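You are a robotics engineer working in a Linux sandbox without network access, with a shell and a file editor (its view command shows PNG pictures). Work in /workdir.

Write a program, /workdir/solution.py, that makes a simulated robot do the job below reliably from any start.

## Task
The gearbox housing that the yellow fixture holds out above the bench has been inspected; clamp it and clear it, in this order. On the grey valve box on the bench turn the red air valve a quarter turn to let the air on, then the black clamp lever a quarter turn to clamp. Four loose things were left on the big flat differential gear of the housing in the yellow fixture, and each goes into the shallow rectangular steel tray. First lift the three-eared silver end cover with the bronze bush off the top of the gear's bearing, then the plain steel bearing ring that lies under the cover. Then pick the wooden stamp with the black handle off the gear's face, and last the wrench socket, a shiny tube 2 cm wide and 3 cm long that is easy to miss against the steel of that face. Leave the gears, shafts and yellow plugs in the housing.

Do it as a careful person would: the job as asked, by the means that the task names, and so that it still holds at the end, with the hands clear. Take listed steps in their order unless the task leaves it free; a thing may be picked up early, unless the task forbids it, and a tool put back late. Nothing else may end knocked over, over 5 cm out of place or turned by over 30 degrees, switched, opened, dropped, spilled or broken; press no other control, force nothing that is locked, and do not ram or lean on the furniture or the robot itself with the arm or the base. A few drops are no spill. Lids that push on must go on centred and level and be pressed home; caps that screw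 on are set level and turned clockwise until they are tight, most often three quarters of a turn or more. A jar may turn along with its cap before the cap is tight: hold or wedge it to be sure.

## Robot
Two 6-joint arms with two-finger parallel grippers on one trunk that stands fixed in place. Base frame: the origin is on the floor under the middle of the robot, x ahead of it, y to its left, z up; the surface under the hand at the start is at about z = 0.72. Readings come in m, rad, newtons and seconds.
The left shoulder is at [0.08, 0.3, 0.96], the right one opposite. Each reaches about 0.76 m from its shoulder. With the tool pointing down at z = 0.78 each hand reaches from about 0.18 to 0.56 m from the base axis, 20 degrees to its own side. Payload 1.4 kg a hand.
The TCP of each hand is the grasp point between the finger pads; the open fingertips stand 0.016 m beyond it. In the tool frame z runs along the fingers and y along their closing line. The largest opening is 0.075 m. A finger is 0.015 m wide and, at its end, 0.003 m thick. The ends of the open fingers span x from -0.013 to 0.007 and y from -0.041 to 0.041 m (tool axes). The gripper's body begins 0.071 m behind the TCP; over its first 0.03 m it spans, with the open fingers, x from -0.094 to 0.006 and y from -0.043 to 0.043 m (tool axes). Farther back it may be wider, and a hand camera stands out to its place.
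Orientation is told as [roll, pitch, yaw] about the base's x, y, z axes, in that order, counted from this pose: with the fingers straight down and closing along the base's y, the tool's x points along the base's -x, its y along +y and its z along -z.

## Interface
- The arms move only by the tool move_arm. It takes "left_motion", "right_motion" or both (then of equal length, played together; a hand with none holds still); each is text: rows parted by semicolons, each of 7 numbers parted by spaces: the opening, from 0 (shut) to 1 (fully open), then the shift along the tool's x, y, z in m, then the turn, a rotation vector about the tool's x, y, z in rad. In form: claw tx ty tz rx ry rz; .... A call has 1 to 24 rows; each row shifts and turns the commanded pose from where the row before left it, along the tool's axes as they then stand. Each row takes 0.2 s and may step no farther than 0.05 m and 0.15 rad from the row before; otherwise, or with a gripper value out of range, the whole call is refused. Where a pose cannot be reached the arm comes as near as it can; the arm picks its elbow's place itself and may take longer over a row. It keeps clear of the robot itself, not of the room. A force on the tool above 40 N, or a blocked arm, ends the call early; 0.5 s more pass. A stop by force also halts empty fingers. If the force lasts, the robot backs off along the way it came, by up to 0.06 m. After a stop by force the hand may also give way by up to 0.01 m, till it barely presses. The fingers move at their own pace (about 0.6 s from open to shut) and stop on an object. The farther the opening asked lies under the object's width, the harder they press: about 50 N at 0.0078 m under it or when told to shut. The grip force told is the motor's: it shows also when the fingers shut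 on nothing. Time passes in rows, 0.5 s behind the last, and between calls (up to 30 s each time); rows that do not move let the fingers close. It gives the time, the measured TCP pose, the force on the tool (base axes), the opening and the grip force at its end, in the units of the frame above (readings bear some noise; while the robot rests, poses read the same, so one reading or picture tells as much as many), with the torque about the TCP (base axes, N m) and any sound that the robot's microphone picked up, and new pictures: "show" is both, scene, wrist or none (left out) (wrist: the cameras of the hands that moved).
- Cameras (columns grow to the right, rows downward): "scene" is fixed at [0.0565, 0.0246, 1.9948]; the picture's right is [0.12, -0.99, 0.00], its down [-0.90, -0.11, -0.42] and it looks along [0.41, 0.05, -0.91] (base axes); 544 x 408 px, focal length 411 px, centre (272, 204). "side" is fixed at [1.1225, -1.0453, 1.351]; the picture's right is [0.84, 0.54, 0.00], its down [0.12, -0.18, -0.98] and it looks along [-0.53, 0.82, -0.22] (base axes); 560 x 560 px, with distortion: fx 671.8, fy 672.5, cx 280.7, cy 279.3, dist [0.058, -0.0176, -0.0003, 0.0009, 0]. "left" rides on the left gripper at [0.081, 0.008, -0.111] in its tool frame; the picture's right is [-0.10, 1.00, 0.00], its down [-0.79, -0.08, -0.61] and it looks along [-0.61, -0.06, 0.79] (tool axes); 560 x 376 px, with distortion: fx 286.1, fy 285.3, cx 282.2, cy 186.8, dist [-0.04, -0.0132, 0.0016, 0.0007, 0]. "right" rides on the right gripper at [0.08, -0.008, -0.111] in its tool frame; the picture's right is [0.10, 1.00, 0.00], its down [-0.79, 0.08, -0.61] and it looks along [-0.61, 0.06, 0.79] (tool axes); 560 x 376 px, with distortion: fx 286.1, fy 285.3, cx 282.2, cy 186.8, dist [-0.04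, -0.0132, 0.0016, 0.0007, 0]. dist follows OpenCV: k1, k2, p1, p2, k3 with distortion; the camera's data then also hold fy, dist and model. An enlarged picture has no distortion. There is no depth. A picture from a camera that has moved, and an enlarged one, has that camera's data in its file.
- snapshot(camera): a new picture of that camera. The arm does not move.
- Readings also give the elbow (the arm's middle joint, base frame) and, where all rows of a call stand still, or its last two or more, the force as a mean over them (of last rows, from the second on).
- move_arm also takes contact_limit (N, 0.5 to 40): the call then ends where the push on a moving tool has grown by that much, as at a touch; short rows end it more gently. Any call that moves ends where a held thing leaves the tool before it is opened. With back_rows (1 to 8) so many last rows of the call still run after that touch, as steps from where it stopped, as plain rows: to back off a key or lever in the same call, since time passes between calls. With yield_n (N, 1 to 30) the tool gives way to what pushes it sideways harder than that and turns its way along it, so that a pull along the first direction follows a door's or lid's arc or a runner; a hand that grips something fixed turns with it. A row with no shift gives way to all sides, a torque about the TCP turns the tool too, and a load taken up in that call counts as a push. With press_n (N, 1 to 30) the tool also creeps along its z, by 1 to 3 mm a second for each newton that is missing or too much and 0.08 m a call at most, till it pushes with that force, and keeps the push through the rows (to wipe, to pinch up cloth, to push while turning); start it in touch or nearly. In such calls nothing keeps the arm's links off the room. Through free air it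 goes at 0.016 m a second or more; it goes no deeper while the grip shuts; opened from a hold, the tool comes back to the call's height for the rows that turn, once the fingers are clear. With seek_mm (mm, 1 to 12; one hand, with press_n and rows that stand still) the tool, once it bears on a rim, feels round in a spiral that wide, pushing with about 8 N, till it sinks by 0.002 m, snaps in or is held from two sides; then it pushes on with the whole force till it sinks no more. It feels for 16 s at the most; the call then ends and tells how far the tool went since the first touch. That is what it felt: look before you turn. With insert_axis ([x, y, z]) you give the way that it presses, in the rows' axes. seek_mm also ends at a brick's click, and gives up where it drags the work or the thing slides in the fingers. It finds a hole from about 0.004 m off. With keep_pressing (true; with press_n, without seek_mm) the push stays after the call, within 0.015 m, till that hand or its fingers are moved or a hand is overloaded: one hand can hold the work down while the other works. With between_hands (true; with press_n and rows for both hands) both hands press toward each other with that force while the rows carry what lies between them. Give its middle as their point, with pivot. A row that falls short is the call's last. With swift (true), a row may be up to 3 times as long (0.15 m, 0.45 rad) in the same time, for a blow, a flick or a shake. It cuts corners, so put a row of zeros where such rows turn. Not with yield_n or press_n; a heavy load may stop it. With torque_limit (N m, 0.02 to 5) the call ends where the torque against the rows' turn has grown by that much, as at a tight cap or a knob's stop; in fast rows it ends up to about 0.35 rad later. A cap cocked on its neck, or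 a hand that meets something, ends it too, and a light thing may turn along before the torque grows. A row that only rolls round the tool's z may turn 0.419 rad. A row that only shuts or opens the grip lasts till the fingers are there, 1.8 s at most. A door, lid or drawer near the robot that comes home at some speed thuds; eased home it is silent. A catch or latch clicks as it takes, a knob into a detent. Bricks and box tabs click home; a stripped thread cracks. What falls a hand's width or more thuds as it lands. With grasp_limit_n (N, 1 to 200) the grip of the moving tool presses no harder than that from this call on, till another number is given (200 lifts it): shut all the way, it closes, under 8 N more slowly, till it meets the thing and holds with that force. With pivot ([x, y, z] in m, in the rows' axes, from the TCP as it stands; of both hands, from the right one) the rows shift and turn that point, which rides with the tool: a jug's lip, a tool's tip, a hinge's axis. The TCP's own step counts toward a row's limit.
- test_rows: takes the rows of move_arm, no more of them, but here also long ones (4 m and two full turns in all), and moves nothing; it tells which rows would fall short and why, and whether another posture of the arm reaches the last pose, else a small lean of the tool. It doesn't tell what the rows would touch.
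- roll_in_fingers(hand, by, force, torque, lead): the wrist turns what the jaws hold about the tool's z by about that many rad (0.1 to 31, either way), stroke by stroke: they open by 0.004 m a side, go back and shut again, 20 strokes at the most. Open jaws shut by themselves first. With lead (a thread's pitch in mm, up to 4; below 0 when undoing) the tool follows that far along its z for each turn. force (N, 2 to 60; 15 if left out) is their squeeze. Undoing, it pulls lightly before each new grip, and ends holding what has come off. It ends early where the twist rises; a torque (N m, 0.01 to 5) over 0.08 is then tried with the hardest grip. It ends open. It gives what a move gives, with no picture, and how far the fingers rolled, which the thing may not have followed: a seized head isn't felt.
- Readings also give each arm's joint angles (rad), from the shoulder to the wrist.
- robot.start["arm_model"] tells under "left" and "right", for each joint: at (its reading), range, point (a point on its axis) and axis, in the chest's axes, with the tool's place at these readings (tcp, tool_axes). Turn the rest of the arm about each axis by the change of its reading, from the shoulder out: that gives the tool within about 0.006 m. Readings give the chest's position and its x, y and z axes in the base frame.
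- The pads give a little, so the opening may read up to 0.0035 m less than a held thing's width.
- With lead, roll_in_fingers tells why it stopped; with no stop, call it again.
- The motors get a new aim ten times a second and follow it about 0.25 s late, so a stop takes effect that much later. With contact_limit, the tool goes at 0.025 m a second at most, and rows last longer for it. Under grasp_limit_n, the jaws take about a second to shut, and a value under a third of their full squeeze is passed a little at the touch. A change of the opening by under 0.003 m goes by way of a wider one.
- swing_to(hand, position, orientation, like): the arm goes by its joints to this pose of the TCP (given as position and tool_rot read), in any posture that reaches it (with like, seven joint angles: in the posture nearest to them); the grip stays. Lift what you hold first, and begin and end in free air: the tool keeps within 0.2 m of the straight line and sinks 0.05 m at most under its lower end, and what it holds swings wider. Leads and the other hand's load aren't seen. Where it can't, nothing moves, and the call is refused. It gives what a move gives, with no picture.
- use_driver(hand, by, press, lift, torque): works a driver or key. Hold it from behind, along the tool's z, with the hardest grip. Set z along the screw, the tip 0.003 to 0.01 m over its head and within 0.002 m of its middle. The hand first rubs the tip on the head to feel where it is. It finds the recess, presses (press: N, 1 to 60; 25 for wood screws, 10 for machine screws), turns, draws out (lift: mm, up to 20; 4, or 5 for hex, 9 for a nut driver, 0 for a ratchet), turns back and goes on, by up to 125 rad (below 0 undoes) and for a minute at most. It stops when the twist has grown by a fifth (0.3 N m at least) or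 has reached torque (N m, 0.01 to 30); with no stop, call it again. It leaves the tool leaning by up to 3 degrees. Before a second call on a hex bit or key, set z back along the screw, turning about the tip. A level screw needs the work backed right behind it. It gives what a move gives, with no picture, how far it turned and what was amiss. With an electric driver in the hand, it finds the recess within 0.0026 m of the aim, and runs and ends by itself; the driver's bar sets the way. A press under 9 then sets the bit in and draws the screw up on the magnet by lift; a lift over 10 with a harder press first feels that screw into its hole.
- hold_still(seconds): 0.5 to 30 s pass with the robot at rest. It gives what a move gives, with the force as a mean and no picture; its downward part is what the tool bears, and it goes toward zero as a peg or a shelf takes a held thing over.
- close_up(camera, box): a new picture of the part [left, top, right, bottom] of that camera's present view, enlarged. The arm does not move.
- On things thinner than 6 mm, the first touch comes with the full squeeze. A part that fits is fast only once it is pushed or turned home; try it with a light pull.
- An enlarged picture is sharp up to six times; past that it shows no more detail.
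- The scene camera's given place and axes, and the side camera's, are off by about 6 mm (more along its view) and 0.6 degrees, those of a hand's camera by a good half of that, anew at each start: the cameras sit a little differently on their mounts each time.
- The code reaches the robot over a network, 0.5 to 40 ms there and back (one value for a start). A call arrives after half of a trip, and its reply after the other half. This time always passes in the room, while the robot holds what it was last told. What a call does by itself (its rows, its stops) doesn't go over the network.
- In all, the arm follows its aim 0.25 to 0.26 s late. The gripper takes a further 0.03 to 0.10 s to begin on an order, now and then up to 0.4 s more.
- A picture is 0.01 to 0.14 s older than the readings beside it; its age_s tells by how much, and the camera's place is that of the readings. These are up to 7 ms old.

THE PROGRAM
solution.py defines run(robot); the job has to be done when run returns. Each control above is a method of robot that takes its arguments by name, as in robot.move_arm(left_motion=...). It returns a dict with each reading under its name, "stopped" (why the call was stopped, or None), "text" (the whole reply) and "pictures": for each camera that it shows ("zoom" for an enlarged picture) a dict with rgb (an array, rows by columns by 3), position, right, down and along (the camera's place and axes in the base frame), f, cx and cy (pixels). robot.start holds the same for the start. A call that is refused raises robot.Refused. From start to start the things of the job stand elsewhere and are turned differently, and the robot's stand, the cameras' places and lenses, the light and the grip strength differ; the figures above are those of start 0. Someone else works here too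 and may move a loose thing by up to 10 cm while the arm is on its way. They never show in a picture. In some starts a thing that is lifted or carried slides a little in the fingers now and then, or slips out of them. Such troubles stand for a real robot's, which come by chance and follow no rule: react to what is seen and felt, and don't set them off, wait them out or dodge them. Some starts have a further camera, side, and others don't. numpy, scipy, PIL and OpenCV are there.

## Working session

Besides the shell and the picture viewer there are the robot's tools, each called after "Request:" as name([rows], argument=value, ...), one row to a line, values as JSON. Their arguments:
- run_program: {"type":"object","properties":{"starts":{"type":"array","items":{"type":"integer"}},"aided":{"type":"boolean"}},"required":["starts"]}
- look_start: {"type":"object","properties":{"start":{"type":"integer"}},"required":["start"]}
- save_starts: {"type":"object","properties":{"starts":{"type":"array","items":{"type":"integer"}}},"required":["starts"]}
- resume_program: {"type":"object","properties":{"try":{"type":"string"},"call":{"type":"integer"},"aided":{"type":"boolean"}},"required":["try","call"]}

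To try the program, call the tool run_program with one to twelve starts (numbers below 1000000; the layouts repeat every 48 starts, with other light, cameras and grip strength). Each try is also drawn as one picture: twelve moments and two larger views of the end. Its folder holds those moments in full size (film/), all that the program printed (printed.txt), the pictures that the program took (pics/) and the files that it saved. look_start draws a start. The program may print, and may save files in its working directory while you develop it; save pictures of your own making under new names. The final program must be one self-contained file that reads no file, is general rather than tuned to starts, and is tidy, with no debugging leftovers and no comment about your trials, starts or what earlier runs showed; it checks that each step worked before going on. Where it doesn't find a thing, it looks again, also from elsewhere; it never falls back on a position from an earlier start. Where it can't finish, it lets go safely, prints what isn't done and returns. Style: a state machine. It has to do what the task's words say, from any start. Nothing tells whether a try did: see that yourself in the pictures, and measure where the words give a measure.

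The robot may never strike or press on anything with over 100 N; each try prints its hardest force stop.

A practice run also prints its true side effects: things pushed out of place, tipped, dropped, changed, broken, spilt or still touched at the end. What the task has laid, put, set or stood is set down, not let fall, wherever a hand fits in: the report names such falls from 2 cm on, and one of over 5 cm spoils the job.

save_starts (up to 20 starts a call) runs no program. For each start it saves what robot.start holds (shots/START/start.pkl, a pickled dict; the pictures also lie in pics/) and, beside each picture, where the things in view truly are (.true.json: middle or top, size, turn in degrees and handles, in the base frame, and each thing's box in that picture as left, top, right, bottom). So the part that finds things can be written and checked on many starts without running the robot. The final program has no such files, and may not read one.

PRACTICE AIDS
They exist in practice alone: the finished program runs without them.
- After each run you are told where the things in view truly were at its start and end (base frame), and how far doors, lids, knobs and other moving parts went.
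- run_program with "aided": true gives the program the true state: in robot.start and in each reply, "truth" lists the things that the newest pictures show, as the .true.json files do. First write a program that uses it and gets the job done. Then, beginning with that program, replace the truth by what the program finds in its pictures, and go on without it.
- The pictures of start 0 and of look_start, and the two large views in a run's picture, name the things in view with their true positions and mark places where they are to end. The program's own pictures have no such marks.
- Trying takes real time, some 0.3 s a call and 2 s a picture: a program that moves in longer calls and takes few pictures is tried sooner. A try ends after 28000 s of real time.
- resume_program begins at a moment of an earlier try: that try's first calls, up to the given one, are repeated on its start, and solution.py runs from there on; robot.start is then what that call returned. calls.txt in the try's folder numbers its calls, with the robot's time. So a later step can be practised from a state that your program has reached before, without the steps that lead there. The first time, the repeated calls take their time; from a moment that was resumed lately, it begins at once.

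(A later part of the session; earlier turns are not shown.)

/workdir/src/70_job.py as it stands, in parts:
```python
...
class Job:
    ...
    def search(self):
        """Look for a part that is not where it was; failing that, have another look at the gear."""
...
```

```bash
cd /workdir; cat > dev/r15.py <<'E'
import glob,re,numpy as np,sys
np.set_printoptions(suppress=True,precision=1,linewidth=200)
for f in sorted(glob.glob('../runs/04[6-9]_*/log.txt')+glob.glob('../runs/05*/log.txt')):
    L=open(f).read().split('\n'); out=[]; st=None; stop=False
    for l in L:
        if 'STATE' in l: st=l.split('STATE')[1].split()[0]
        if 'STOP' in l: out.append('|'+('left' if 'left the' in l else 'blk' if 'blocked' in l else 'force' if 'force' in l else 'short')+'|'); stop=True
        m=re.search(r'move .*lag \[(.*?)\]',l)
        if m and st in('check_laid','meet_tray'): out.append('T'+str(np.round(np.array(m[1].split(),float)).astype(int).tolist()).replace(' ',''))
        if m and st=='close_in' and not (out and out[-1][0]=='G'): out.append('G'+str(np.round(np.array(m[1].split(),float)).astype(int).tolist()).replace(' ',''))
    if stop: print(f.split('/')[2],' '.join(out))
E
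cd dev; python r15.py; grep -h "move \[ *4[0-9][0-9].* 1270" ../runs/05[016]*/log.txt | grep -v "w 7[45]\|w 4[0-9]\|w 50" | awk '{print}' | sed 's/.*lag//' | sort -k6 | awk 'NR%4==0' | head -40
```

```text
046_start23 G[0,-1,0] |short| T[9,-9,19] G[12,-9,15] T[9,-11,20] G[13,-9,22] T[10,-9,20] G[11,-10,15] T[12,-9,21]
046_start26 G[2,1,-2] T[0,-2,-3] G[3,-2,-5] |left| G[5,-3,-1] T[1,-1,-2] G[4,-2,-3] T[0,-2,-2]
046_start27 G[3,-2,-4] T[-1,0,-4] G[4,-2,-4] |left| T[0,-2,-2] G[2,-3,-1] T[2,-1,-4] G[2,-2,-7] T[-2,-1,-3]
046_start29 G[4,2,-2] T[1,0,-2] G[2,-3,-4] |left| T[3,0,-1] G[2,1,2] T[1,-1,-1] G[1,2,0] T[2,1,-1]
048_start42 T[-2,-1,-4] G[2,-2,-5] |short| T[5,-8,18] G[7,-8,19] T[7,-8,17] G[7,-8,14] T[8,-5,16] G[9,-7,15] |short| T[12,-12,24]
048_start47 T[-1,-2,-2] G[2,-2,-3] T[2,0,-3] G[4,-2,-3] |left| T[-1,-1,-3] G[4,-2,2] T[0,-1,-4] G[4,-2,-7] T[2,0,-4]
049_start2 T[-2,-1,-4] G[3,-2,-5] |short| T[5,-11,18] G[8,-10,21] T[4,-8,19] G[7,-9,19] T[2,-6,18]
049_start28 T[-1,-2,-4] G[3,-3,-2] T[3,1,-3] G[5,3,-4] T[0,-3,-2] |short| T[-3,-3,-2] G[4,-2,-2]
050_start3001 T[0,-1,-1] G[3,1,-1] T[2,1,-2] G[-1,-2,5] |left| T[1,-1,-2] G[4,1,-2] T[0,-2,-2] G[3,1,-1] T[2,0,-3]
050_start3003 T[0,-1,-5] G[3,1,-4] T[1,0,-4] G[3,-2,0] |left| T[0,-1,-3] G[5,-1,1] T[1,-1,-3] G[4,-2,2] T[-2,-1,-2]
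051_start3009 T[-3,-3,-3] G[5,-3,-5] |blk| G[6,1,0] |left| T[0,-4,2]
051_start3015 T[-2,-1,-4] G[4,0,2] T[0,0,-4] G[1,0,-2] |left| T[1,-2,5] G[4,-3,2] T[2,1,-3] G[3,-4,-2] T[-2,-1,-4]
056_start3009 T[-2,-4,-3] G[4,-3,-5] |left| T[-1,-3,-4] G[3,-3,-1] |force| T[5,1,-4] G[4,2,1] T[7,1,-3] G[3,-2,-2] T[3,0,-5]
056_start3038 T[-3,0,-1] G[4,-3,-3] T[-2,-1,-2] G[-1,-2,-1] |left| T[-1,1,-5] G[3,1,-6] T[-1,1,-6] G[1,0,-10] T[-2,-2,-6]
056_start3039 T[0,-2,-1] G[2,1,-4] |left| T[0,3,1] G[1,-1,-8] |left| T[-1,-3,2] G[6,1,-5] T[-1,1,-5] G[7,-1,-14] T[1,0,-4]
056_start3043 T[-2,-1,-5] G[4,0,-4] T[3,0,1] G[6,0,-6] |left|
056_start52 T[-2,-1,-5] G[3,-2,-2] |blk| T[-30,-1,-20] G[-1,2,-41] |short| G[2,-3,9] T[7,-3,-2]
 [ 2.1 -2.1 -4.3] w 20.0 elbow 1.215
 [ 2.8 -1.5 -0.5] w 22.6 elbow 1.25
 [-5.8 -0.2  0.7] w 22.9 elbow 0.929
 [-2.5  1.6  2.9] w 22.3 elbow 1.203
 [-2.9  0.5  1.2] w 22.9 elbow 1.251
 [1.1 2.  8.3] w 67.6 elbow 1.297
 [-1.   0.7 -0.8] w 19.7 elbow 1.335
 [-4.1 -1.5  8.1] w 65.5 elbow 1.391
 [-2.5 -1.2 27.9] w 27.9 elbow 1.433
 [-0.9 -0.7 19.4] w 29.0 elbow 1.48
 [-3.9 -1.  16.9] w 28.7 elbow 1.491
 [-3.9 -0.5 21.6] w 28.7 elbow 1.504
 [-3.5  1.5 18.1] w 28.8 elbow 1.522
 [-0.1 -0.9  8.8] w 66.8 elbow 1.604
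```

```bash
cd /workdir; grep -n "" runs/056_start3043/log.txt | cut -c1-220 | sed -n '/choose_grip bearing/,/STATE search/p' | head -40; awk -F'[][]' '$2>215 && $2<245' runs/056_start3043/moves.txt | cut -c1-260; ls runs/056_start3043/film
```

```text
164:[182.2] STATE choose_grip bearing ring real 285
165:[182.2]   plan_grip bearing ring slide 0 [ 640.5 -304.  1211.1] heading -5 dip 20 merit 14.6 room 2.0 gap 7.3 q [0.02, 0.63, 0.49, 0.74, 1.64, -0.01]
166:[182.2] STATE approach bearing ring real 417
167:[214.4]   move [ 560.7 -297.5 1272.6] dip 20 miss [-3.7 -0.9 -0.1] lag [1.6 0.1 0.2] w 75.1 elbow 0.534
168:[215.9]   move [ 585.6 -299.5 1233.1] dip 20 miss [-0.9 -1.6  4.2] lag [ 0.6 -1.6  4.6] w 75.1 elbow 0.812
169:[215.9]   register gear 34 e 0.40 off [ -7.1  -0.4 -15. ] [1.1 3.8 2.5] change [-1.   1.6 -1.5] [-0.5  0.3  0.3] q [-0.5  0.1  0.   3.8  0.5  2.7] [ 0.4  4.1 -0.3]
170:[215.9]   seek bearing outer ring [35] at [ 647.1 -305.9 1201. ] yaw 0 moved [ 1.9 -1.4  0. ] e 0.36 t 0.00
171:[221.6]   move [ 606.3 -299.9 1224.2] dip 18 miss [ 4.1  1.1 -8.5] lag [ 5.  -0.3 -4.2] w 75.1 elbow 0.841
172:[221.6]   register gear 36 e 0.44 off [ -6.4  -2.4 -14.9] [1.2 3.6 2.8] change [-0.3 -1.8  0.5] [ 0.2 -0.2  0.5] q [-0.7  0.1  0.   3.6  0.5  3.1] [-0.2  3.3 -0.5]
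173:[221.6]   seek bearing outer ring [37] at [ 648.4 -306.6 1201. ] yaw 0 moved [ 3.1 -2.1  0. ] e 0.54 t 0.00
174:[221.6]   plan_grip bearing ring slide 0 [ 640.1 -303.8 1210.6] heading -7 dip 18 merit 15.2 room 0.4 gap 3.7 q [0.03, 0.55, 0.67, 0.61, 1.69, -0.01]
175:[221.6] STATE close_in bearing ring real 454
176:[227.2]   move [ 624.8 -302.  1220.5] dip 17 miss [ 1.6 -0.  -3.7] lag [ 6.  -0.2 -6.5] w 75.1 elbow 0.803
177:[228.2]   aim [ 624.8 -302.  1220.5] from [ 1.6 -0.  -3.7] to [ 0.3 -0.2  1.6] dip 17.1 F [-0.3 -0.1  0. ]
178:[229.6]   move [ 642.7 -304.1 1215.5] dip 17 miss [ 1.2 -1.6 -1.7] lag [ 4.7 -1.8 -5.4] w 75.1 elbow 0.672
179:[230.5]   aim [ 640.1 -303.8 1210.6] from [-1.3 -1.3 -6.6] to [ 0.5 -0.9 -1.8] dip 17.6 F [-5.8 -0.6 -4.2]
180:[231.9]   jaws 0.0 0.068 F [-0.1 -0.4  1.2]
181:[231.9] STATE lift bearing ring real 461
182:[233.5]   move [ 632.8 -303.3 1235.4] dip 17 miss [-0.2  0.6 12.9] lag [ 2.6 -0.6  5.7] w 68.0 elbow 0.49
183:[234.8]   move [ 632.8 -303.3 1235.4] dip 17 miss [-4.7  0.1 15.9] lag [-2.6 -0.5 21.7] w 68.0 elbow 0.473
184:[236.2]   move [ 632.8 -303.3 1235.4] dip 17 miss [-0.9  0.3  1.3] lag [-3.3 -0.1 22.9] w 67.6 elbow 0.518
185:[238.1]   STOP stopped in row 7 (right hand): the held thing left the tool; the commanded pose is now the measured one
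186:[238.1] TROUBLE the right arm stopped in row 7 (right hand): the held thing left the tool; the commanded pose is now the measured one
187:[238.1] STATE recover bearing ring real 468
188:[239.2]   jaws 0.0 0.0001 F [-4.3 -0.1 -3.6]
189:[242.4]   move [ 478.  -284.3 1337.1] dip 14 miss [-7.3  0.6  7.1] lag [-7.5  0.5  7.2] w 0.1 elbow 0.55
190:[242.4] STATE search bearing ring real 470
[215.9] right 5 cmd [ 593.2 -297.5 1246.9] read-cmd [-0.6  1.6 -4.6] [0.  0.5 0.4] F [-5.2 -1.1 -6.9] T [0.03, -0.06, 0.03] w 75.1 [0.03, 0.36, 0.0, 0.81, 0.7, 1.65, -0.0] []
[221.6] right 4 cmd [ 613.3 -300.7 1244. ] read-cmd [-5.   0.3  4.2] [-0.1 -0.2  0.3] F [-8.1 -0.9 -7.6] T [0.01, -0.04, 0.05] w 75.1 [0.04, 0.38, 0.0, 0.84, 0.59, 1.7, -0.0] []
[227.2] right 5 cmd [ 635.4 -299.6 1232.8] read-cmd [-6.   0.2  6.5] [ 0.2 -0.8  0.3] F [-4.1 -1.5 -1. ] T [0.03, 0.08, 0.05] w 75.1 [0.04, 0.44, 0.0, 0.8, 0.55, 1.7, -0.01] []
[228.2] right 2 cmd [ 634.3 -299.4 1230.2] read-cmd [-3.4  0.2  3.7] [ 0.2 -0.3  0.2] F [-0.3 -0.1  0. ] T [0.05, 0.0, 0.01] w 75.1 [0.04, 0.46, 0.0, 0.79, 0.56, 1.7, -0.01] []
[229.6] right 4 cmd [ 652.4 -301.5 1226.9] read-cmd [-4.7  1.8  5.4] [ 0.2 -0.6 -0. ] F [-6.9 -0.4 -4.2] T [0.07, -0.04, -0.01] w 75.1 [0.04, 0.54, 0.0, 0.67, 0.58, 1.7, -0.01] []
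[230.5] right 2 cmd [ 649.6 -302.7 1221. ] read-cmd [-3.4  2.6  6.4] [ 0.2 -1.   0.3] F [-5.8 -0.6 -4.2] T [0.04, -0.06, -0.02] w 75.1 [0.04, 0.54, 0.0, 0.67, 0.6, 1.7, -0.01] []
[231.9] right 3 cmd [ 649.6 -302.7 1221. ] read-cmd [-3.3  1.3  7.4] [ 0.1 -1.2  0.2] F [-0.1 -0.4  1.2] T [0.01, 0.05, 0.03] w 68.0 [0.04, 0.55, 0.0, 0.66, 0.6, 1.7, -0.02] []
[233.5] right 5 cmd [ 642.5 -301.8 1243. ] read-cmd [-2.6  0.6 -5.7] [0.1 1.4 0.1] F [ 6.3 -0.1  5.1] T [0.03, 0.06, -0.01] w 68.0 [0.04, 0.61, 0.0, 0.49, 0.74, 1.7, -0.02] []
[234.8] right 3 cmd [ 641.8 -301.2 1256. ] read-cmd [  2.6   0.5 -21.7] [-0.1  3.4  0.1] F [9.1 0.1 5.4] T [0.05, 0.14, 0.05] w 68.0 [0.04, 0.62, 0.0, 0.47, 0.74, 1.7, -0.02] []
[236.2] right 4 cmd [ 636.7 -301.  1272.1] read-cmd [  3.3   0.1 -22.9] [-0.2  3.6  0.3] F [11.5  0.4  6.3] T [0.04, 0.15, -0.03] w 67.6 [0.04, 0.58, 0.0, 0.52, 0.69, 1.7, -0.02] []
[238.1] right 14 cmd [ 562.9 -292.  1307.4] read-cmd [0. 0. 0.] [0. 0. 0.] F [-4.4 -0.7 -4.5] T [-0.03, 0.01, 0.0] w 0.1 [0.07, 0.32, 0.0, 0.68, 0.75, 1.74, -0.01] ['stopped in row 7 (right hand): the held thing left the tool; the commanded pose is now the mea
[239.2] right 3 cmd [ 562.9 -292.  1307.4] read-cmd [ 0.   0.  -0.1] [0. 0. 0.] F [-4.3 -0.1 -3.6] T [-0.01, 0.02, 0.0] w 0.1 [0.07, 0.32, 0.0, 0.68, 0.76, 1.74, -0.01] []
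[242.4] right 13 cmd [ 483.3 -283.  1352.1] read-cmd [ 7.5 -0.5 -7.2] [-0.5  0.7  0.2] F [-3.7 -1.2 -7.5] T [-0.04, -0.14, 0.05] w 0.1 [0.12, 0.22, 0.0, 0.55, 1.0, 1.78, -0.0] []
[243.9] right 4 cmd [ 417.6 -310.6 1290.2] read-cmd [ 5.7 -0.  -2.8] [-0.1  0.5 -0.2] F [-3.4  0.6 -7.1] T [0.0, -0.12, -0.07] w 0.1 [-0.06, 0.02, 0.0, 0.82, 1.19, 1.48, -0.09] []
00_0s.png
01_25s.png
02_48s.png
03_65s.png
04_83s.png
05_99s.png
06_120s.png
07_145s.png
08_178s.png
09_239s.png
10_258s.png
11_270s.png
```

```bash
cd /workdir; for r in 046_start23 048_start42 049_start2 049_start28; do echo == $r; grep -B3 -A3 "out of reach" runs/$r/moves.txt | cut -c1-330; grep -B4 -A2 "STOP" runs/$r/log.txt | cut -c1-200; done
```

```text
== 046_start23
[153.8] left 3 cmd [414.9 -22.4 813.5] read-cmd [-6.4  6.9 -9.7] [ 2.1  2.1 -0.4] F [ 0.3  0.  -0.7] w 28.9 [0.81, 0.55, 0.0, 2.23, -0.6, 1.84, 0.21] []
[155.4] left 5 cmd [414.3 -21.4 785. ] read-cmd [-6.5  5.5 -8.1] [ 1.7  1.7 -0.1] F [ 0.5  0.  -0.2] w 28.9 [0.81, 0.65, 0.0, 2.23, -0.7, 1.84, 0.21] []
[157.1] left 6 cmd [407.8 -14.5 751. ] read-cmd [ 8.1 -7.  18.2] [-2.4 -2.5  0.3] F [-3.   2.7  5.1] w 29.3 [0.81, 0.71, 0.0, 2.22, -0.8, 1.84, 0.2] []
[158.9] left 3 cmd [416.1 -22.  770.5] read-cmd [0. 0. 0.] [0. 0. 0.] F [0.5 0.4 0.3] w 45.4 [0.81, 0.71, 0.0, 2.22, -0.8, 1.84, 0.2] ["left hand out of reach, approached as far as the arm can: row 1 (row 1: the arm can't take that pose from this posture; short by 0.0 m and 0.07 rad)"]
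[160.6] left 6 cmd [393.6  -6.9 791. ] read-cmd [ -7.4   8.7 -22.9] [ 0.1 -0.   0.1] F [ 3.2 -1.3 -6.1] w 45.4 [0.82, 0.63, 0.0, 2.35, -0.78, 1.85, 0.21] []
[161.7] left 3 cmd [397.7 -13.8 860.5] read-cmd [-10.8  12.  -27.4] [ 0.8  0.7 -0.1] F [ 2.3 -1.4 -4.7] w 45.4 [0.83, 0.39, 0.0, 2.31, -0.48, 1.85, 0.21] []
[164.1] left 9 cmd [309.5  69.6 902. ] read-cmd [ -9.1   9.2 -18.8] [ 0.1 -0.2  0.1] F [-3.4  2.7 -0.7] w 45.4 [0.75, 0.26, 0.0, 1.9, 0.79, 1.59, 0.01] []
[152.7]   move [404.4   2.6 816.7] dip 36 miss [ 2.2 -1.4  2.3] lag [ 7.1 -7.9 10.1] w 28.9 elbow 2.231
[153.8]   move [404.4   2.6 802.8] dip 36 miss [-0.7  1.  -0.3] lag [ 6.4 -6.9  9.7] w 28.9 elbow 2.231
[155.4]   move [404.4   2.6 774.8] dip 36 miss [-0.   1.4 -1.6] lag [ 6.5 -5.5  8.1] w 28.9 elbow 2.234
[157.1]   move [404.4   2.6 750.7] dip 36 miss [ -8.3   7.2 -17.9] lag [ -8.1   7.  -18.2] w 29.3 elbow 2.224
[158.9]   STOP rm can: row 1 (row 1: the arm can't take that pose from this posture; short by 0.0 m and 0.07 rad)
[158.9]   jaws 0.6 0.0454 F [0.5 0.4 0.3]
[160.6]   move [390.1  10.3 790.4] dip 36 miss [ 7.5 -8.7 22.7] lag [ 7.4 -8.7 22.9] w 45.4 elbow 2.351
== 048_start42
[164.2] left 4 cmd [ 434.  -130.5  832.6] read-cmd [ -6.3   4.3 -10.5] [2.3 1.5 0. ] F [-0.8 -0.2  0.2] w 28.7 [0.79, 0.74, 0.0, 1.88, -0.56, 1.32, -0.12] []
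[165.7] left 5 cmd [ 434.7 -130.   802.9] read-cmd [ -8.    5.6 -12.3] [2.5 1.7 0. ] F [ 0.2  0.2 -0.6] w 28.7 [0.79, 0.83, 0.0, 1.88, -0.65, 1.32, -0.12] []
[167.5] left 6 cmd [ 428.3 -125.6  766.4] read-cmd [ 4.5 -7.2 18.3] [-2.2 -2.1 -0.1] F [-4.1  4.1  2.2] w 29.5 [0.8, 0.89, 0.0, 1.86, -0.74, 1.32, -0.12] []
[169.3] left 3 cmd [ 433.4 -132.9  785.5] read-cmd [0. 0. 0.] [0. 0. 0.] F [-0.4  0.5 -0.2] w 45.4 [0.8, 0.88, 0.0, 1.86, -0.74, 1.32, -0.12] ["left hand out of reach, approached as far as the arm can: row 1 (row 1: the arm can't take that pose from this posture; short by 0.0 m and 0.052 rad)"]
[171.2] left 7 cmd [ 421.  -110.4  815.1] read-cmd [ -5.1   4.2 -24. ] [-0.3 -0.2 -0.2] F [ 1.7 -2.6 -3.2] w 45.4 [0.78, 0.78, 0.0, 1.99, -0.72, 1.3, -0.13] []
[172.3] left 3 cmd [ 424.9 -112.   876.6] read-cmd [ -7.3  10.5 -31.7] [ 0.7  0.9 -0.1] F [-2.1  1.2 -3.2] w 45.4 [0.77, 0.62, 0.0, 1.97, -0.5, 1.3, -0.13] []
[175.0] left 10 cmd [350.3 -29.2 907.8] read-cmd [ -4.6   8.4 -18.5] [-0.4 -0.  -0.2] F [ 0.7  1.  -0.2] w 45.4 [0.84, 0.58, 0.0, 1.43, 0.88, 1.58, 0.04] []
--
[466.5] left 5 cmd [455.8 -62.7 808.9] read-cmd [ -5.6   4.7 -12.8] [-0.2 -0.4  0. ] F [-0.7  0.9  1. ] w 19.8 [0.55, 0.83, 0.0, 1.66, -0.04, 0.76, -0.78] []
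[468.2] left 6 cmd [451.6 -60.1 774. ] read-cmd [ -4.4   4.4 -12.9] [-0.1 -0.3 -0.1] F [-1.5  0.2  2.9] w 19.8 [0.55, 0.91, 0.0, 1.67, -0.11, 0.76, -0.78] []
[469.6] left 4 cmd [445.9 -55.3 752.5] read-cmd [ 3.5 -5.2  6.8] [-2.5 -2.3 -0.9] F [0.6 0.8 5.4] w 20.4 [0.55, 0.93, 0.0, 1.7, -0.21, 0.74, -0.78] []
[470.9] left 3 cmd [450.1 -60.2 760.4] read-cmd [0. 0. 0.] [0. 0. 0.] F [-3.3  1.3  1.6] w 41.4 [0.55, 0.92, 0.0, 1.69, -0.21, 0.74, -0.78] ["left hand out of reach, approached as far as the arm can: row 1 (row 1: the arm can't take that pose from this posture; short by 0.0 m and 0.07 rad)"]
[473.0] left 8 cmd [447.8 -39.2 801.9] read-cmd [-11.8   9.9 -31.5] [-0.3  0.1  0. ] F [ 3.1 -2.  -2.1] w 41.4 [0.51, 0.83, 0.0, 1.8, -0.13, 0.73, -0.82] []
[474.1] left 3 cmd [458.7 -43.9 865. ] read-cmd [-15.1  11.7 -35.2] [ 0.1  1.2 -0.2] F [-2.1  0.1 -1.6] w 41.4 [0.51, 0.71, 0.0, 1.7, 0.11, 0.73, -0.83] []
[477.1] left 12 cmd [346.7 -26.6 905.4] read-cmd [-11.9  12.  -24.4] [-0.6  0.  -0.1] F [-1.8  4.4  0.4] w 41.4 [0.84, 0.55, 0.0, 1.51, 0.84, 1.55, 0.05] []
[162.8]   move [ 420.9 -100.9  816. ] dip 32 miss [-3.6  3.3 -3.5] lag [ 5.6 -4.8 12.2] w 28.7 elbow 1.852
[164.2]   move [ 420.9 -100.9  803.9] dip 32 miss [ 0.7  0.5 -1.6] lag [ 6.3 -4.3 10.5] w 28.7 elbow 1.876
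[165.7]   move [ 420.9 -100.9  775.9] dip 32 miss [ 1.7 -1.3  1.7] lag [ 8.  -5.6 12.3] w 28.7 elbow 1.878
[167.5]   move [ 420.9 -100.9  750. ] dip 32 miss [ -5.1   7.9 -17.5] lag [ -4.5   7.2 -18.3] w 29.5 elbow 1.861
[169.3]   STOP rm can: row 1 (row 1: the arm can't take that pose from this posture; short by 0.0 m and 0.052 rad)
[169.3]   jaws 0.6 0.0454 F [-0.4  0.5 -0.2]
[171.2]   move [413.4 -85.7 798.6] dip 32 miss [ 5.  -4.1 24.1] lag [ 5.1 -4.2 24. ] w 45.4 elbow 1.991
--
[465.0]   move [441.  -34.2 808.7] dip 36 miss [3.8 1.2 1.9] lag [ 9.4 -7.2 19.8] w 19.8 elbow 1.665
[466.5]   move [441.  -34.2 779.3] dip 36 miss [-3.9  2.6 -6.9] lag [ 5.6 -4.7 12.8] w 19.8 elbow 1.663
[468.2]   move [441.  -34.2 751.3] dip 36 miss [-1.1  0.4 -0. ] lag [ 4.4 -4.4 12.9] w 19.8 elbow 1.669
[469.6]   move [441.  -34.2 742.7] dip 36 miss [-4.1  5.8 -6. ] lag [-3.5  5.2 -6.8] w 20.4 elbow 1.695
[470.9]   STOP rm can: row 1 (row 1: the arm can't take that pose from this posture; short by 0.0 m and 0.07 rad)
[470.9]   jaws 0.56 0.0414 F [-3.3  1.3  1.6]
[473.0]   move [442.  -18.1 792.4] dip 36 miss [11.4 -9.6 31.7] lag [11.8 -9.9 31.5] w 41.4 elbow 1.798
== 049_start2
[ 91.4] left 3 cmd [ 412.1 -145.6  827. ] read-cmd [ -3.2   7.3 -10.5] [2.2 1.5 0.3] F [ 1.2 -1.   0.7] w 28.8 [0.88, 0.74, 0.0, 1.84, -0.46, 1.51, 0.02] []
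[ 92.9] left 5 cmd [ 413.2 -145.8  799.9] read-cmd [ -5.9   8.7 -13.6] [2.4 2.  0.5] F [-0.6  3.4  1.3] w 28.8 [0.88, 0.82, 0.0, 1.85, -0.53, 1.51, 0.02] []
[ 94.9] left 7 cmd [ 409.9 -138.4  760.6] read-cmd [ 6.3 -7.6 19.2] [-2.5 -1.9  0.2] F [-1.7  2.8  5.1] w 29.3 [0.88, 0.87, 0.0, 1.83, -0.63, 1.51, 0.02] []
[ 96.7] left 3 cmd [ 416.6 -146.3  781.2] read-cmd [0. 0. 0.] [0. 0. 0.] F [-0.5 -0.1 -0.4] w 45.3 [0.88, 0.87, 0.0, 1.83, -0.63, 1.51, 0.02] ["left hand out of reach, approached as far as the arm can: row 1 (row 1: the arm can't take that pose from this posture; short by 0.0 m and 0.052 rad)"]
[ 98.6] left 7 cmd [ 400.5 -125.5  810.1] read-cmd [ -6.9   8.5 -26.5] [-0.2  0.1  0.1] F [ 1.  -2.9 -5.2] w 45.3 [0.87, 0.77, 0.0, 1.98, -0.62, 1.5, 0.02] []
[ 99.7] left 3 cmd [ 405.2 -131.2  872.8] read-cmd [ -8.5   9.6 -29.9] [ 0.5  0.5 -0.1] F [ 1.2 -1.9 -4.2] w 45.3 [0.87, 0.61, 0.0, 1.92, -0.39, 1.5, 0.01] []
[102.4] left 10 cmd [321.9 -58.1 901.1] read-cmd [ -5.   11.3 -17.5] [-0.3 -0.  -0.4] F [-5.   6.9 -0.9] w 45.3 [0.92, 0.72, 0.0, 1.21, 1.08, 1.55, 0.03] []
[ 90.2]   move [ 416.9 -128.1  816.7] dip 36 miss [-3.   1.7 -2.5] lag [ 2.  -6.9  9.7] w 28.8 elbow 1.817
[ 91.4]   move [ 416.9 -128.1  807.7] dip 36 miss [ 1.2 -0.4  0.8] lag [ 3.2 -7.3 10.5] w 28.8 elbow 1.845
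[ 92.9]   move [ 416.9 -128.1  779.7] dip 36 miss [ 2.7 -1.6  3. ] lag [ 5.9 -8.7 13.6] w 28.8 elbow 1.847
[ 94.9]   move [ 416.9 -128.1  750.7] dip 36 miss [ -6.6   8.2 -18.6] lag [ -6.3   7.6 -19.2] w 29.3 elbow 1.827
[ 96.7]   STOP rm can: row 1 (row 1: the arm can't take that pose from this posture; short by 0.0 m and 0.052 rad)
[ 96.7]   jaws 0.6 0.0453 F [-0.5 -0.1 -0.4]
[ 98.6]   move [ 407.5 -115.   800.4] dip 36 miss [ 6.6 -8.4 26.8] lag [ 6.9 -8.5 26.5] w 45.3 elbow 1.979
== 049_start28
[361.6] left 3 cmd [ 511.8  240.5 1196.8] read-cmd [-2.2 -3.2  6.2] [-0.2 -0.7 -0.8] F [ 0.3 -1.1  1.5] w 50.2 [0.48, 0.13, 0.0, 1.44, 0.27, 2.8, 0.35] []
[362.9] left 3 cmd [ 511.8  240.5 1196.8] read-cmd [-2.  -2.9  4.3] [-0.1 -0.2 -0.7] F [-2.3  0.4 -0.1] w 22.6 [0.48, 0.14, 0.0, 1.44, 0.27, 2.8, 0.35] []
[364.4] left 5 cmd [ 506.8  235.7 1219. ] read-cmd [1.  0.8 0. ] [ 0.2  0.2 -0.8] F [-3.7  2.8 -2.8] w 22.6 [0.48, 0.16, 0.0, 1.34, 0.37, 2.81, 0.36] []
[366.7] left 23 cmd [ 438.3  167.7 1269.5] read-cmd [0. 0. 0.] [0. 0. 0.] F [-1.6  3.9 -4.7] w 22.6 [0.75, 0.46, 0.0, 0.51, 1.49, 3.04, 0.98] ['left hand out of reach, approached as far as the arm can: row 7 (row 7: joint 4 at its end (1 is at the shoulder); short by 0.01 m and 0.0 rad)']
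[370.4] left 16 cmd [ 358.   275.8 1262.1] read-cmd [-1.4 -1.3  2.4] [ 0.1 -0.5  0.6] F [ 0.9 -1.7  2.7] w 22.6 [0.11, -0.56, 0.0, 1.64, 0.66, 1.62, 0.0] []
[380.0] left 24 cmd [325.7 147.6 942.3] read-cmd [-3.5  5.1 -6.5] [0.6 0.7 0.7] F [-1.3  3.5 -2. ] w 22.6 [0.53, -0.52, 0.0, 2.65, 0.04, 1.6, -0.04] []
[383.7] left 16 cmd [338.1 -89.7 872. ] read-cmd [4.2 4.3 1.9] [ 0.3 -0.6  0.9] F [-4.7  6.9 -0.4] w 22.5 [0.86, 0.44, 0.0, 1.86, 0.15, 1.26, -0.35] []
[361.6]   aim [ 512.   234.4 1207.4] from [ 0.8  2.6 -0.6] to [ 0.8  2.6 -0.6] dip 5.2 F [ 0.3 -1.1  1.5]
[362.9]   jaws 0.0 0.0226 F [-2.3  0.4 -0.1]
[362.9] STATE lift stamp real 619
[364.4]   move [ 506.3  227.4 1228. ] dip 5 miss [-3.  -3.7  4.2] lag [-1.  -0.8 -0. ] w 22.6 elbow 1.335
[366.7]   STOP rm can: row 7 (row 7: joint 4 at its end (1 is at the shoulder); short by 0.01 m and 0.0 rad)
[370.4]   move [ 356.2  269.1 1270. ] dip 10 miss [ 2.3  2.1 -2.4] lag [ 1.4  1.3 -2.4] w 22.6 elbow 1.644
[370.4] STATE carry stamp real 627
```

View /workdir/runs/056_start3043/film/09_239s.png

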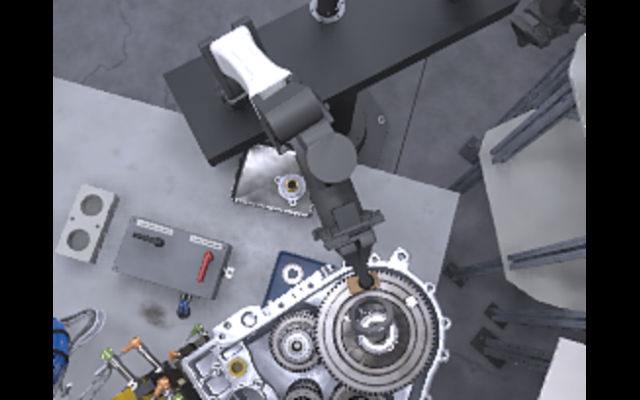

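```bash
cd /workdir; grep -n "TRUTH\|seek insp\|recognise\|STATE\|TROUBLE" runs/056_start3043/log.txt | cut -c1-200 | sed -n '/view_gear bearing/,$p' | head -60; for r in runs/*_start19 runs/*_start67 runs/*_start115 runs/*_start163 runs/*_start211 runs/*_start259; do echo $r $(grep "plan_grip bearing\|plan_grip stamp slide [-1-9]" $r/log.txt 2>/dev/null | tail -1 | cut -c1-150) $(grep -c "left the" $r/log.txt 2>/dev/null); done | tail -12
```

```text
156:[172.3] STATE view_gear bearing ring real 270
159:[178.0]   seek inspection stamp [31] at [ 567.2 -283.4 1161. ] yaw 76 moved [-0.  0.  0.] e 0.62 t 0.28
164:[182.2] STATE choose_grip bearing ring real 285
166:[182.2] STATE approach bearing ring real 417
175:[221.6] STATE close_in bearing ring real 454
181:[231.9] STATE lift bearing ring real 461
186:[238.1] TROUBLE the right arm stopped in row 7 (right hand): the held thing left the tool; the commanded pose is now the measured one
187:[238.1] STATE recover bearing ring real 468
190:[242.4] STATE search bearing ring real 470
192:[243.9]     TRUTH bearing outer ring [ 628. -299. 1200.] -130.0 tilt 41 [1.163, 1.237]
204:[250.3]   recognise bearing outer ring 44 spot [ 645.5 -305.7 1161. ] foot [ 612.1 -297.3 1160.1] tilt 2 e 0.33
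205:[250.3] STATE view_gear bearing ring real 500
209:[257.8]   seek inspection stamp [47] at [ 567.4 -283.4 1161. ] yaw 76 moved [0.2 0.  0. ] e 0.61 t 0.27
214:[257.8] STATE search bearing ring real 518
226:[268.3]   recognise bearing outer ring 57 spot [ 645.5 -305.7 1161. ] foot [ 612.2 -297.1 1159.9] tilt 2 e 0.33
227:[268.3] STATE give_up bearing ring real 541
runs/032_start19 0
runs/034_start19 [386.6] plan_grip bearing ring 1 [ 651.8 -301.4 1206.1] heading 44 dip 6 beyond 5 merit 15.9 room 6.6 gap 5.9 q [-0.25, 0.67, 0.68, 0.33, 0.53, -0.1 0
runs/044_start19 [188.5] plan_grip bearing ring slide 0 [ 648. -291.4 1207.7] heading -20 dip 12 merit 16.5 room 4.2 gap 6.4 q [0.11, 0.44, 0.92, 0.38, 2.01, 0.06] 0
runs/045_start19 [183.8] plan_grip bearing ring slide 0 [ 654.5 -294.6 1209.1] heading -5 dip 18 merit 5.6 room 0.4 gap -2.6 q [0.02, 0.59, 0.58, 0.66, 1.67, -0.01] 0
runs/049_start19 [214.0] plan_grip bearing ring slide 0 [ 651.5 -292.8 1208.7] heading -20 dip 16 merit 18.8 room 3.2 gap 6.5 q [0.1, 0.57, 0.65, 0.6, 2.0, 0.09] 0
runs/038_start67 0
runs/040_start67 [360.9] plan_grip bearing ring 2 [ 650.1 -296.2 1208.7] heading -19 dip 16 merit 19.8 room 7.1 gap 4.4 q [0.11, 0.58, 0.64, 0.61, 1.98, 0.09] 0
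runs/041_start67 [318.7] plan_grip bearing ring slide 0 [ 650.2 -295.9 1208.7] heading -20 dip 16 merit 17.6 room 2.6 gap 6.0 q [0.11, 0.59, 0.62, 0.61, 2.01, 0.09] 0
runs/041_start115 [273.0] plan_grip bearing ring slide 0 [ 644.7 -300. 1208.2] heading -21 dip 14 merit 15.0 room 3.4 gap 2.0 q [0.12, 0.56, 0.69, 0.56, 2.04, 0.1] 0
runs/043_start163 [203.3] plan_grip bearing ring slide 0 [ 650.5 -307. 1209.1] heading -7 dip 18 merit 7.4 room 0.7 gap -2.5 q [0.03, 0.58, 0.61, 0.64, 1.71, 0.0] 0
runs/043_start211 [233.4] plan_grip bearing ring slide 0 [ 650.4 -304.3 1209.1] heading -1 dip 18 merit 15.6 room 6.9 gap 3.8 q [-0.01, 0.58, 0.58, 0.69, 1.55, -0.05] 0
runs/047_start259 [230.5] plan_grip bearing ring slide 0 [ 659.5 -301.5 1209.1] heading -4 dip 18 merit 7.4 room 0.2 gap -1.6 q [0.02, 0.6, 0.56, 0.67, 1.64, -0.03] 0
```

```bash
cd /workdir; cat > solution.py <<'E'
import numpy as np
def run(robot):
    def show(t, r):
        print(t, r['time_s'], r['left_position'], r['left_tool_rot'], r['left_joint angles'], r['stopped'], [l for l in r['text'].split('\n') if not l.startswith(('left_', 'right_', 'chest', 'time_s'))])
    def mv(t, rows):
        r = robot.move_arm(left_motion='; '.join('1 ' + ' '.join(map(str, row)) for row in rows)); show(t, r); return r
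    r = mv('up', [(0, 0, -0.02, 0, -0.1, 0)] * 6)
    for k in range(2):
        p = list(np.array(r['left_position']) + [0, 0, 0.02 * k])
        try:
            r = robot.swing_to(hand='left', position=[float(x) for x in p], orientation=r['left_tool_rot'], like=r['left_joint angles']); show('swing', r)
        except robot.Refused as e:
            print('refused', e)
        r = mv('zero', [(0, 0, 0, 0, 0, 0)] * 2)
        for row in ((0.01, 0, 0), (-0.01, 0, 0), (-0.01, 0, 0), (0.01, 0, 0)):
            r = mv('x', [(*row, 0, 0, 0)] * 3)
E
```

```text
(no output)
```

Request:
run_program(starts=[0], aided=true)

```text
start 0: the program ran to its end; ended at 14 s after 13 calls; force stops 0; side effects: none; picture: runs/057_start0/film.png
truly, at the start (base frame, m): red air valve middle [0.58, -0.146, 0.794], turned to 0.0 degrees (shut 0.0, open 90.0); black clamp lever middle [0.596, -0.255, 0.794], turned to 90.0 degrees (shut 0.0, open 90.0); bearing end cover middle [0.63, 0.246, 1.227], turned -90.0 degrees; steel drip tray middle [0.365, -0.03, 0.732], turned -38.0 degrees; bearing outer ring middle [0.627, 0.249, 1.209], turned -90.0 degrees; inspection stamp middle [0.558, 0.208, 1.195], turned -59.0 degrees; socket middle [0.565, 0.29, 1.175], turned -90.0 degrees; taper roller bearing middle [0.56, 0.31, 0.735], turned -90.0 degrees; taper roller bearing middle [0.56, 0.23, 0.735], turned -60.0 degrees; taper roller bearing middle [0.56, 0.15, 0.735], turned -30.0 degrees; blue parts tray middle [0.61, 0.19, 0.729], turned -90.0 degrees; plugs drawer middle [0.386, -0.07, 0.597], slid to 0.0 (shut 0.0, open 0.36); taper roller bearing middle [0.56, 0.07, 0.735], turned 0.0 degrees; bolts drawer middle [0.386, -0.57, 0.597], slid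 to 0.0 (shut 0.0, open 0.36); differential gear middle [0.627, 0.249, 1.111], turned -39.0 degrees; gauge plunger middle [0.64, -0.63, 0.801], slid to -0.0 (shut 0.0, open 0.037)
truly, at the end (base frame, m): red air valve middle [0.58, -0.146, 0.794], turned to 0.0 degrees (shut 0.0, open 90.0); black clamp lever middle [0.596, -0.255, 0.794], turned to 90.0 degrees (shut 0.0, open 90.0); bearing end cover middle [0.63, 0.246, 1.227], turned -90.0 degrees; steel drip tray middle [0.365, -0.03, 0.732], turned -38.0 degrees; bearing outer ring middle [0.627, 0.249, 1.209], turned -90.0 degrees; inspection stamp middle [0.558, 0.208, 1.195], turned -59.0 degrees; socket middle [0.565, 0.29, 1.175], turned -90.0 degrees; differential gear middle [0.627, 0.249, 1.111], turned -39.0 degrees; plugs drawer middle [0.386, -0.07, 0.597], slid to 0.0 (shut 0.0, open 0.36); bolts drawer middle [0.386, -0.57, 0.597], slid to 0.0 (shut 0.0, open 0.36); taper roller bearing middle [0.56, 0.31, 0.735], turned -90.0 degrees; taper roller bearing middle [0.56, 0.23, 0.735], turned -60.0 degrees; bronze bush middle [0.63, 0.246, 1.238], slid to 0.0 (shut 0.0, open 0.011); gauge plunger middle [0.64, -0.63, 0.801], slid to -0.0 (shut 0.0, open 0.037); taper roller bearing middle [0.56, 0.15, 0.735], turned -30.0 degrees; taper roller bearing middle [0.56, 0.07, 0.735], turned 0.0 degrees
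truly, parts that move: red air valve turns from 0 (shut) to 90 (open) degrees: 0 at the start, 0 to 0 on the way, 0 at the end; black clamp lever turns from 0 (shut) to 90 (open) degrees: 90 at the start, 90 to 90 on the way, 90 at the end; plugs drawer slides from 0 (shut) to 360 (open) mm: 0 at the start, 0 to 0 on the way, 0 at the end; bolts drawer slides from 0 (shut) to 360 (open) mm: 0 at the start, 0 to 0 on the way, 0 at the end; gauge plunger slides from 0 (shut) to 37 (open) mm: -0 at the start, -0 to -0 on the way, -0 at the end; bronze bush slides from 0 (shut) to 11 (open) mm: 0 at the start, 0 to 0 on the way, 0 at the end; gauge lifting lever turns from 0 (shut) to 60 (open) degrees: -0 at the start, -0 to -0 on the way, -0 at the end
up 1.8 [0.2779, 0.2997, 1.0006] [-0.007, -0.606, -0.004] [-0.005, -0.607, 0.0, 2.232, 0.911, 1.56, -0.007] None ["left joints allow a turn about the tool's z of: [2.269, -2.269]"]
swing 2.5 [0.2778, 0.2998, 1.0006] [-0.005, -0.606, -0.002] [-0.005, -0.607, 0.0, 2.232, 0.911, 1.56, -0.007] None []
zero 3.4 [0.2778, 0.2999, 1.0006] [-0.005, -0.606, -0.002] [-0.005, -0.607, 0.0, 2.232, 0.911, 1.56, -0.007] None ["left joints allow a turn about the tool's z of: [2.269, -2.269]"]
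x 4.6 [0.2557, 0.3001, 0.9863] [-0.007, -0.618, -0.002] [-0.01, -0.723, 0.0, 2.335, 0.913, 1.557, -0.01] None ["left joints allow a turn about the tool's z of: [2.269, -2.269]"]
x 5.7 [0.2756, 0.3003, 0.9978] [-0.007, -0.601, -0.002] [-0.009, -0.614, 0.0, 2.244, 0.911, 1.559, -0.009] None ["left joints allow a turn about the tool's z of: [2.269, -2.269]"]
x 6.8 [0.302, 0.2998, 1.0162] [-0.005, -0.606, -0.005] [-0.005, -0.499, 0.0, 2.122, 0.913, 1.559, -0.009] None ["left joints allow a turn about the tool's z of: [2.269, -2.269]"]
x 8.0 [0.2781, 0.2999, 1.0015] [-0.005, -0.606, -0.003] [-0.007, -0.606, 0.0, 2.229, 0.913, 1.559, -0.009] None ["left joints allow a turn about the tool's z of: [2.269, -2.269]"]
swing 8.8 [0.2783, 0.3002, 1.02] [-0.005, -0.609, -0.002] [-0.009, -0.592, 0.0, 2.15, 0.974, 1.559, -0.009] None []
zero 9.7 [0.2784, 0.3002, 1.02] [-0.005, -0.609, -0.002] [-0.009, -0.592, 0.0, 2.15, 0.974, 1.559, -0.009] None ["left joints allow a turn about the tool's z of: [2.269, -2.269]"]
x 10.8 [0.2566, 0.2998, 1.0069] [-0.005, -0.616, -0.003] [-0.007, -0.7, 0.0, 2.244, 0.981, 1.559, -0.009] None ["left joints allow a turn about the tool's z of: [2.269, -2.269]"]
x 12.0 [0.2767, 0.3003, 1.0198] [-0.005, -0.606, -0.003] [-0.009, -0.595, 0.0, 2.15, 0.981, 1.559, -0.009] None ["left joints allow a turn about the tool's z of: [2.269, -2.269]"]
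x 13.1 [0.3025, 0.3006, 1.0368] [-0.005, -0.609, -0.002] [-0.009, -0.483, 0.0, 2.032, 0.983, 1.559, -0.009] None ["left joints allow a turn about the tool's z of: [2.269, -2.269]"]
x 14.2 [0.2796, 0.3, 1.0227] [-0.005, -0.606, -0.004] [-0.007, -0.581, 0.0, 2.133, 0.983, 1.559, -0.009] None ["left joints allow a turn about the tool's z of: [2.269, -2.269]"]
```

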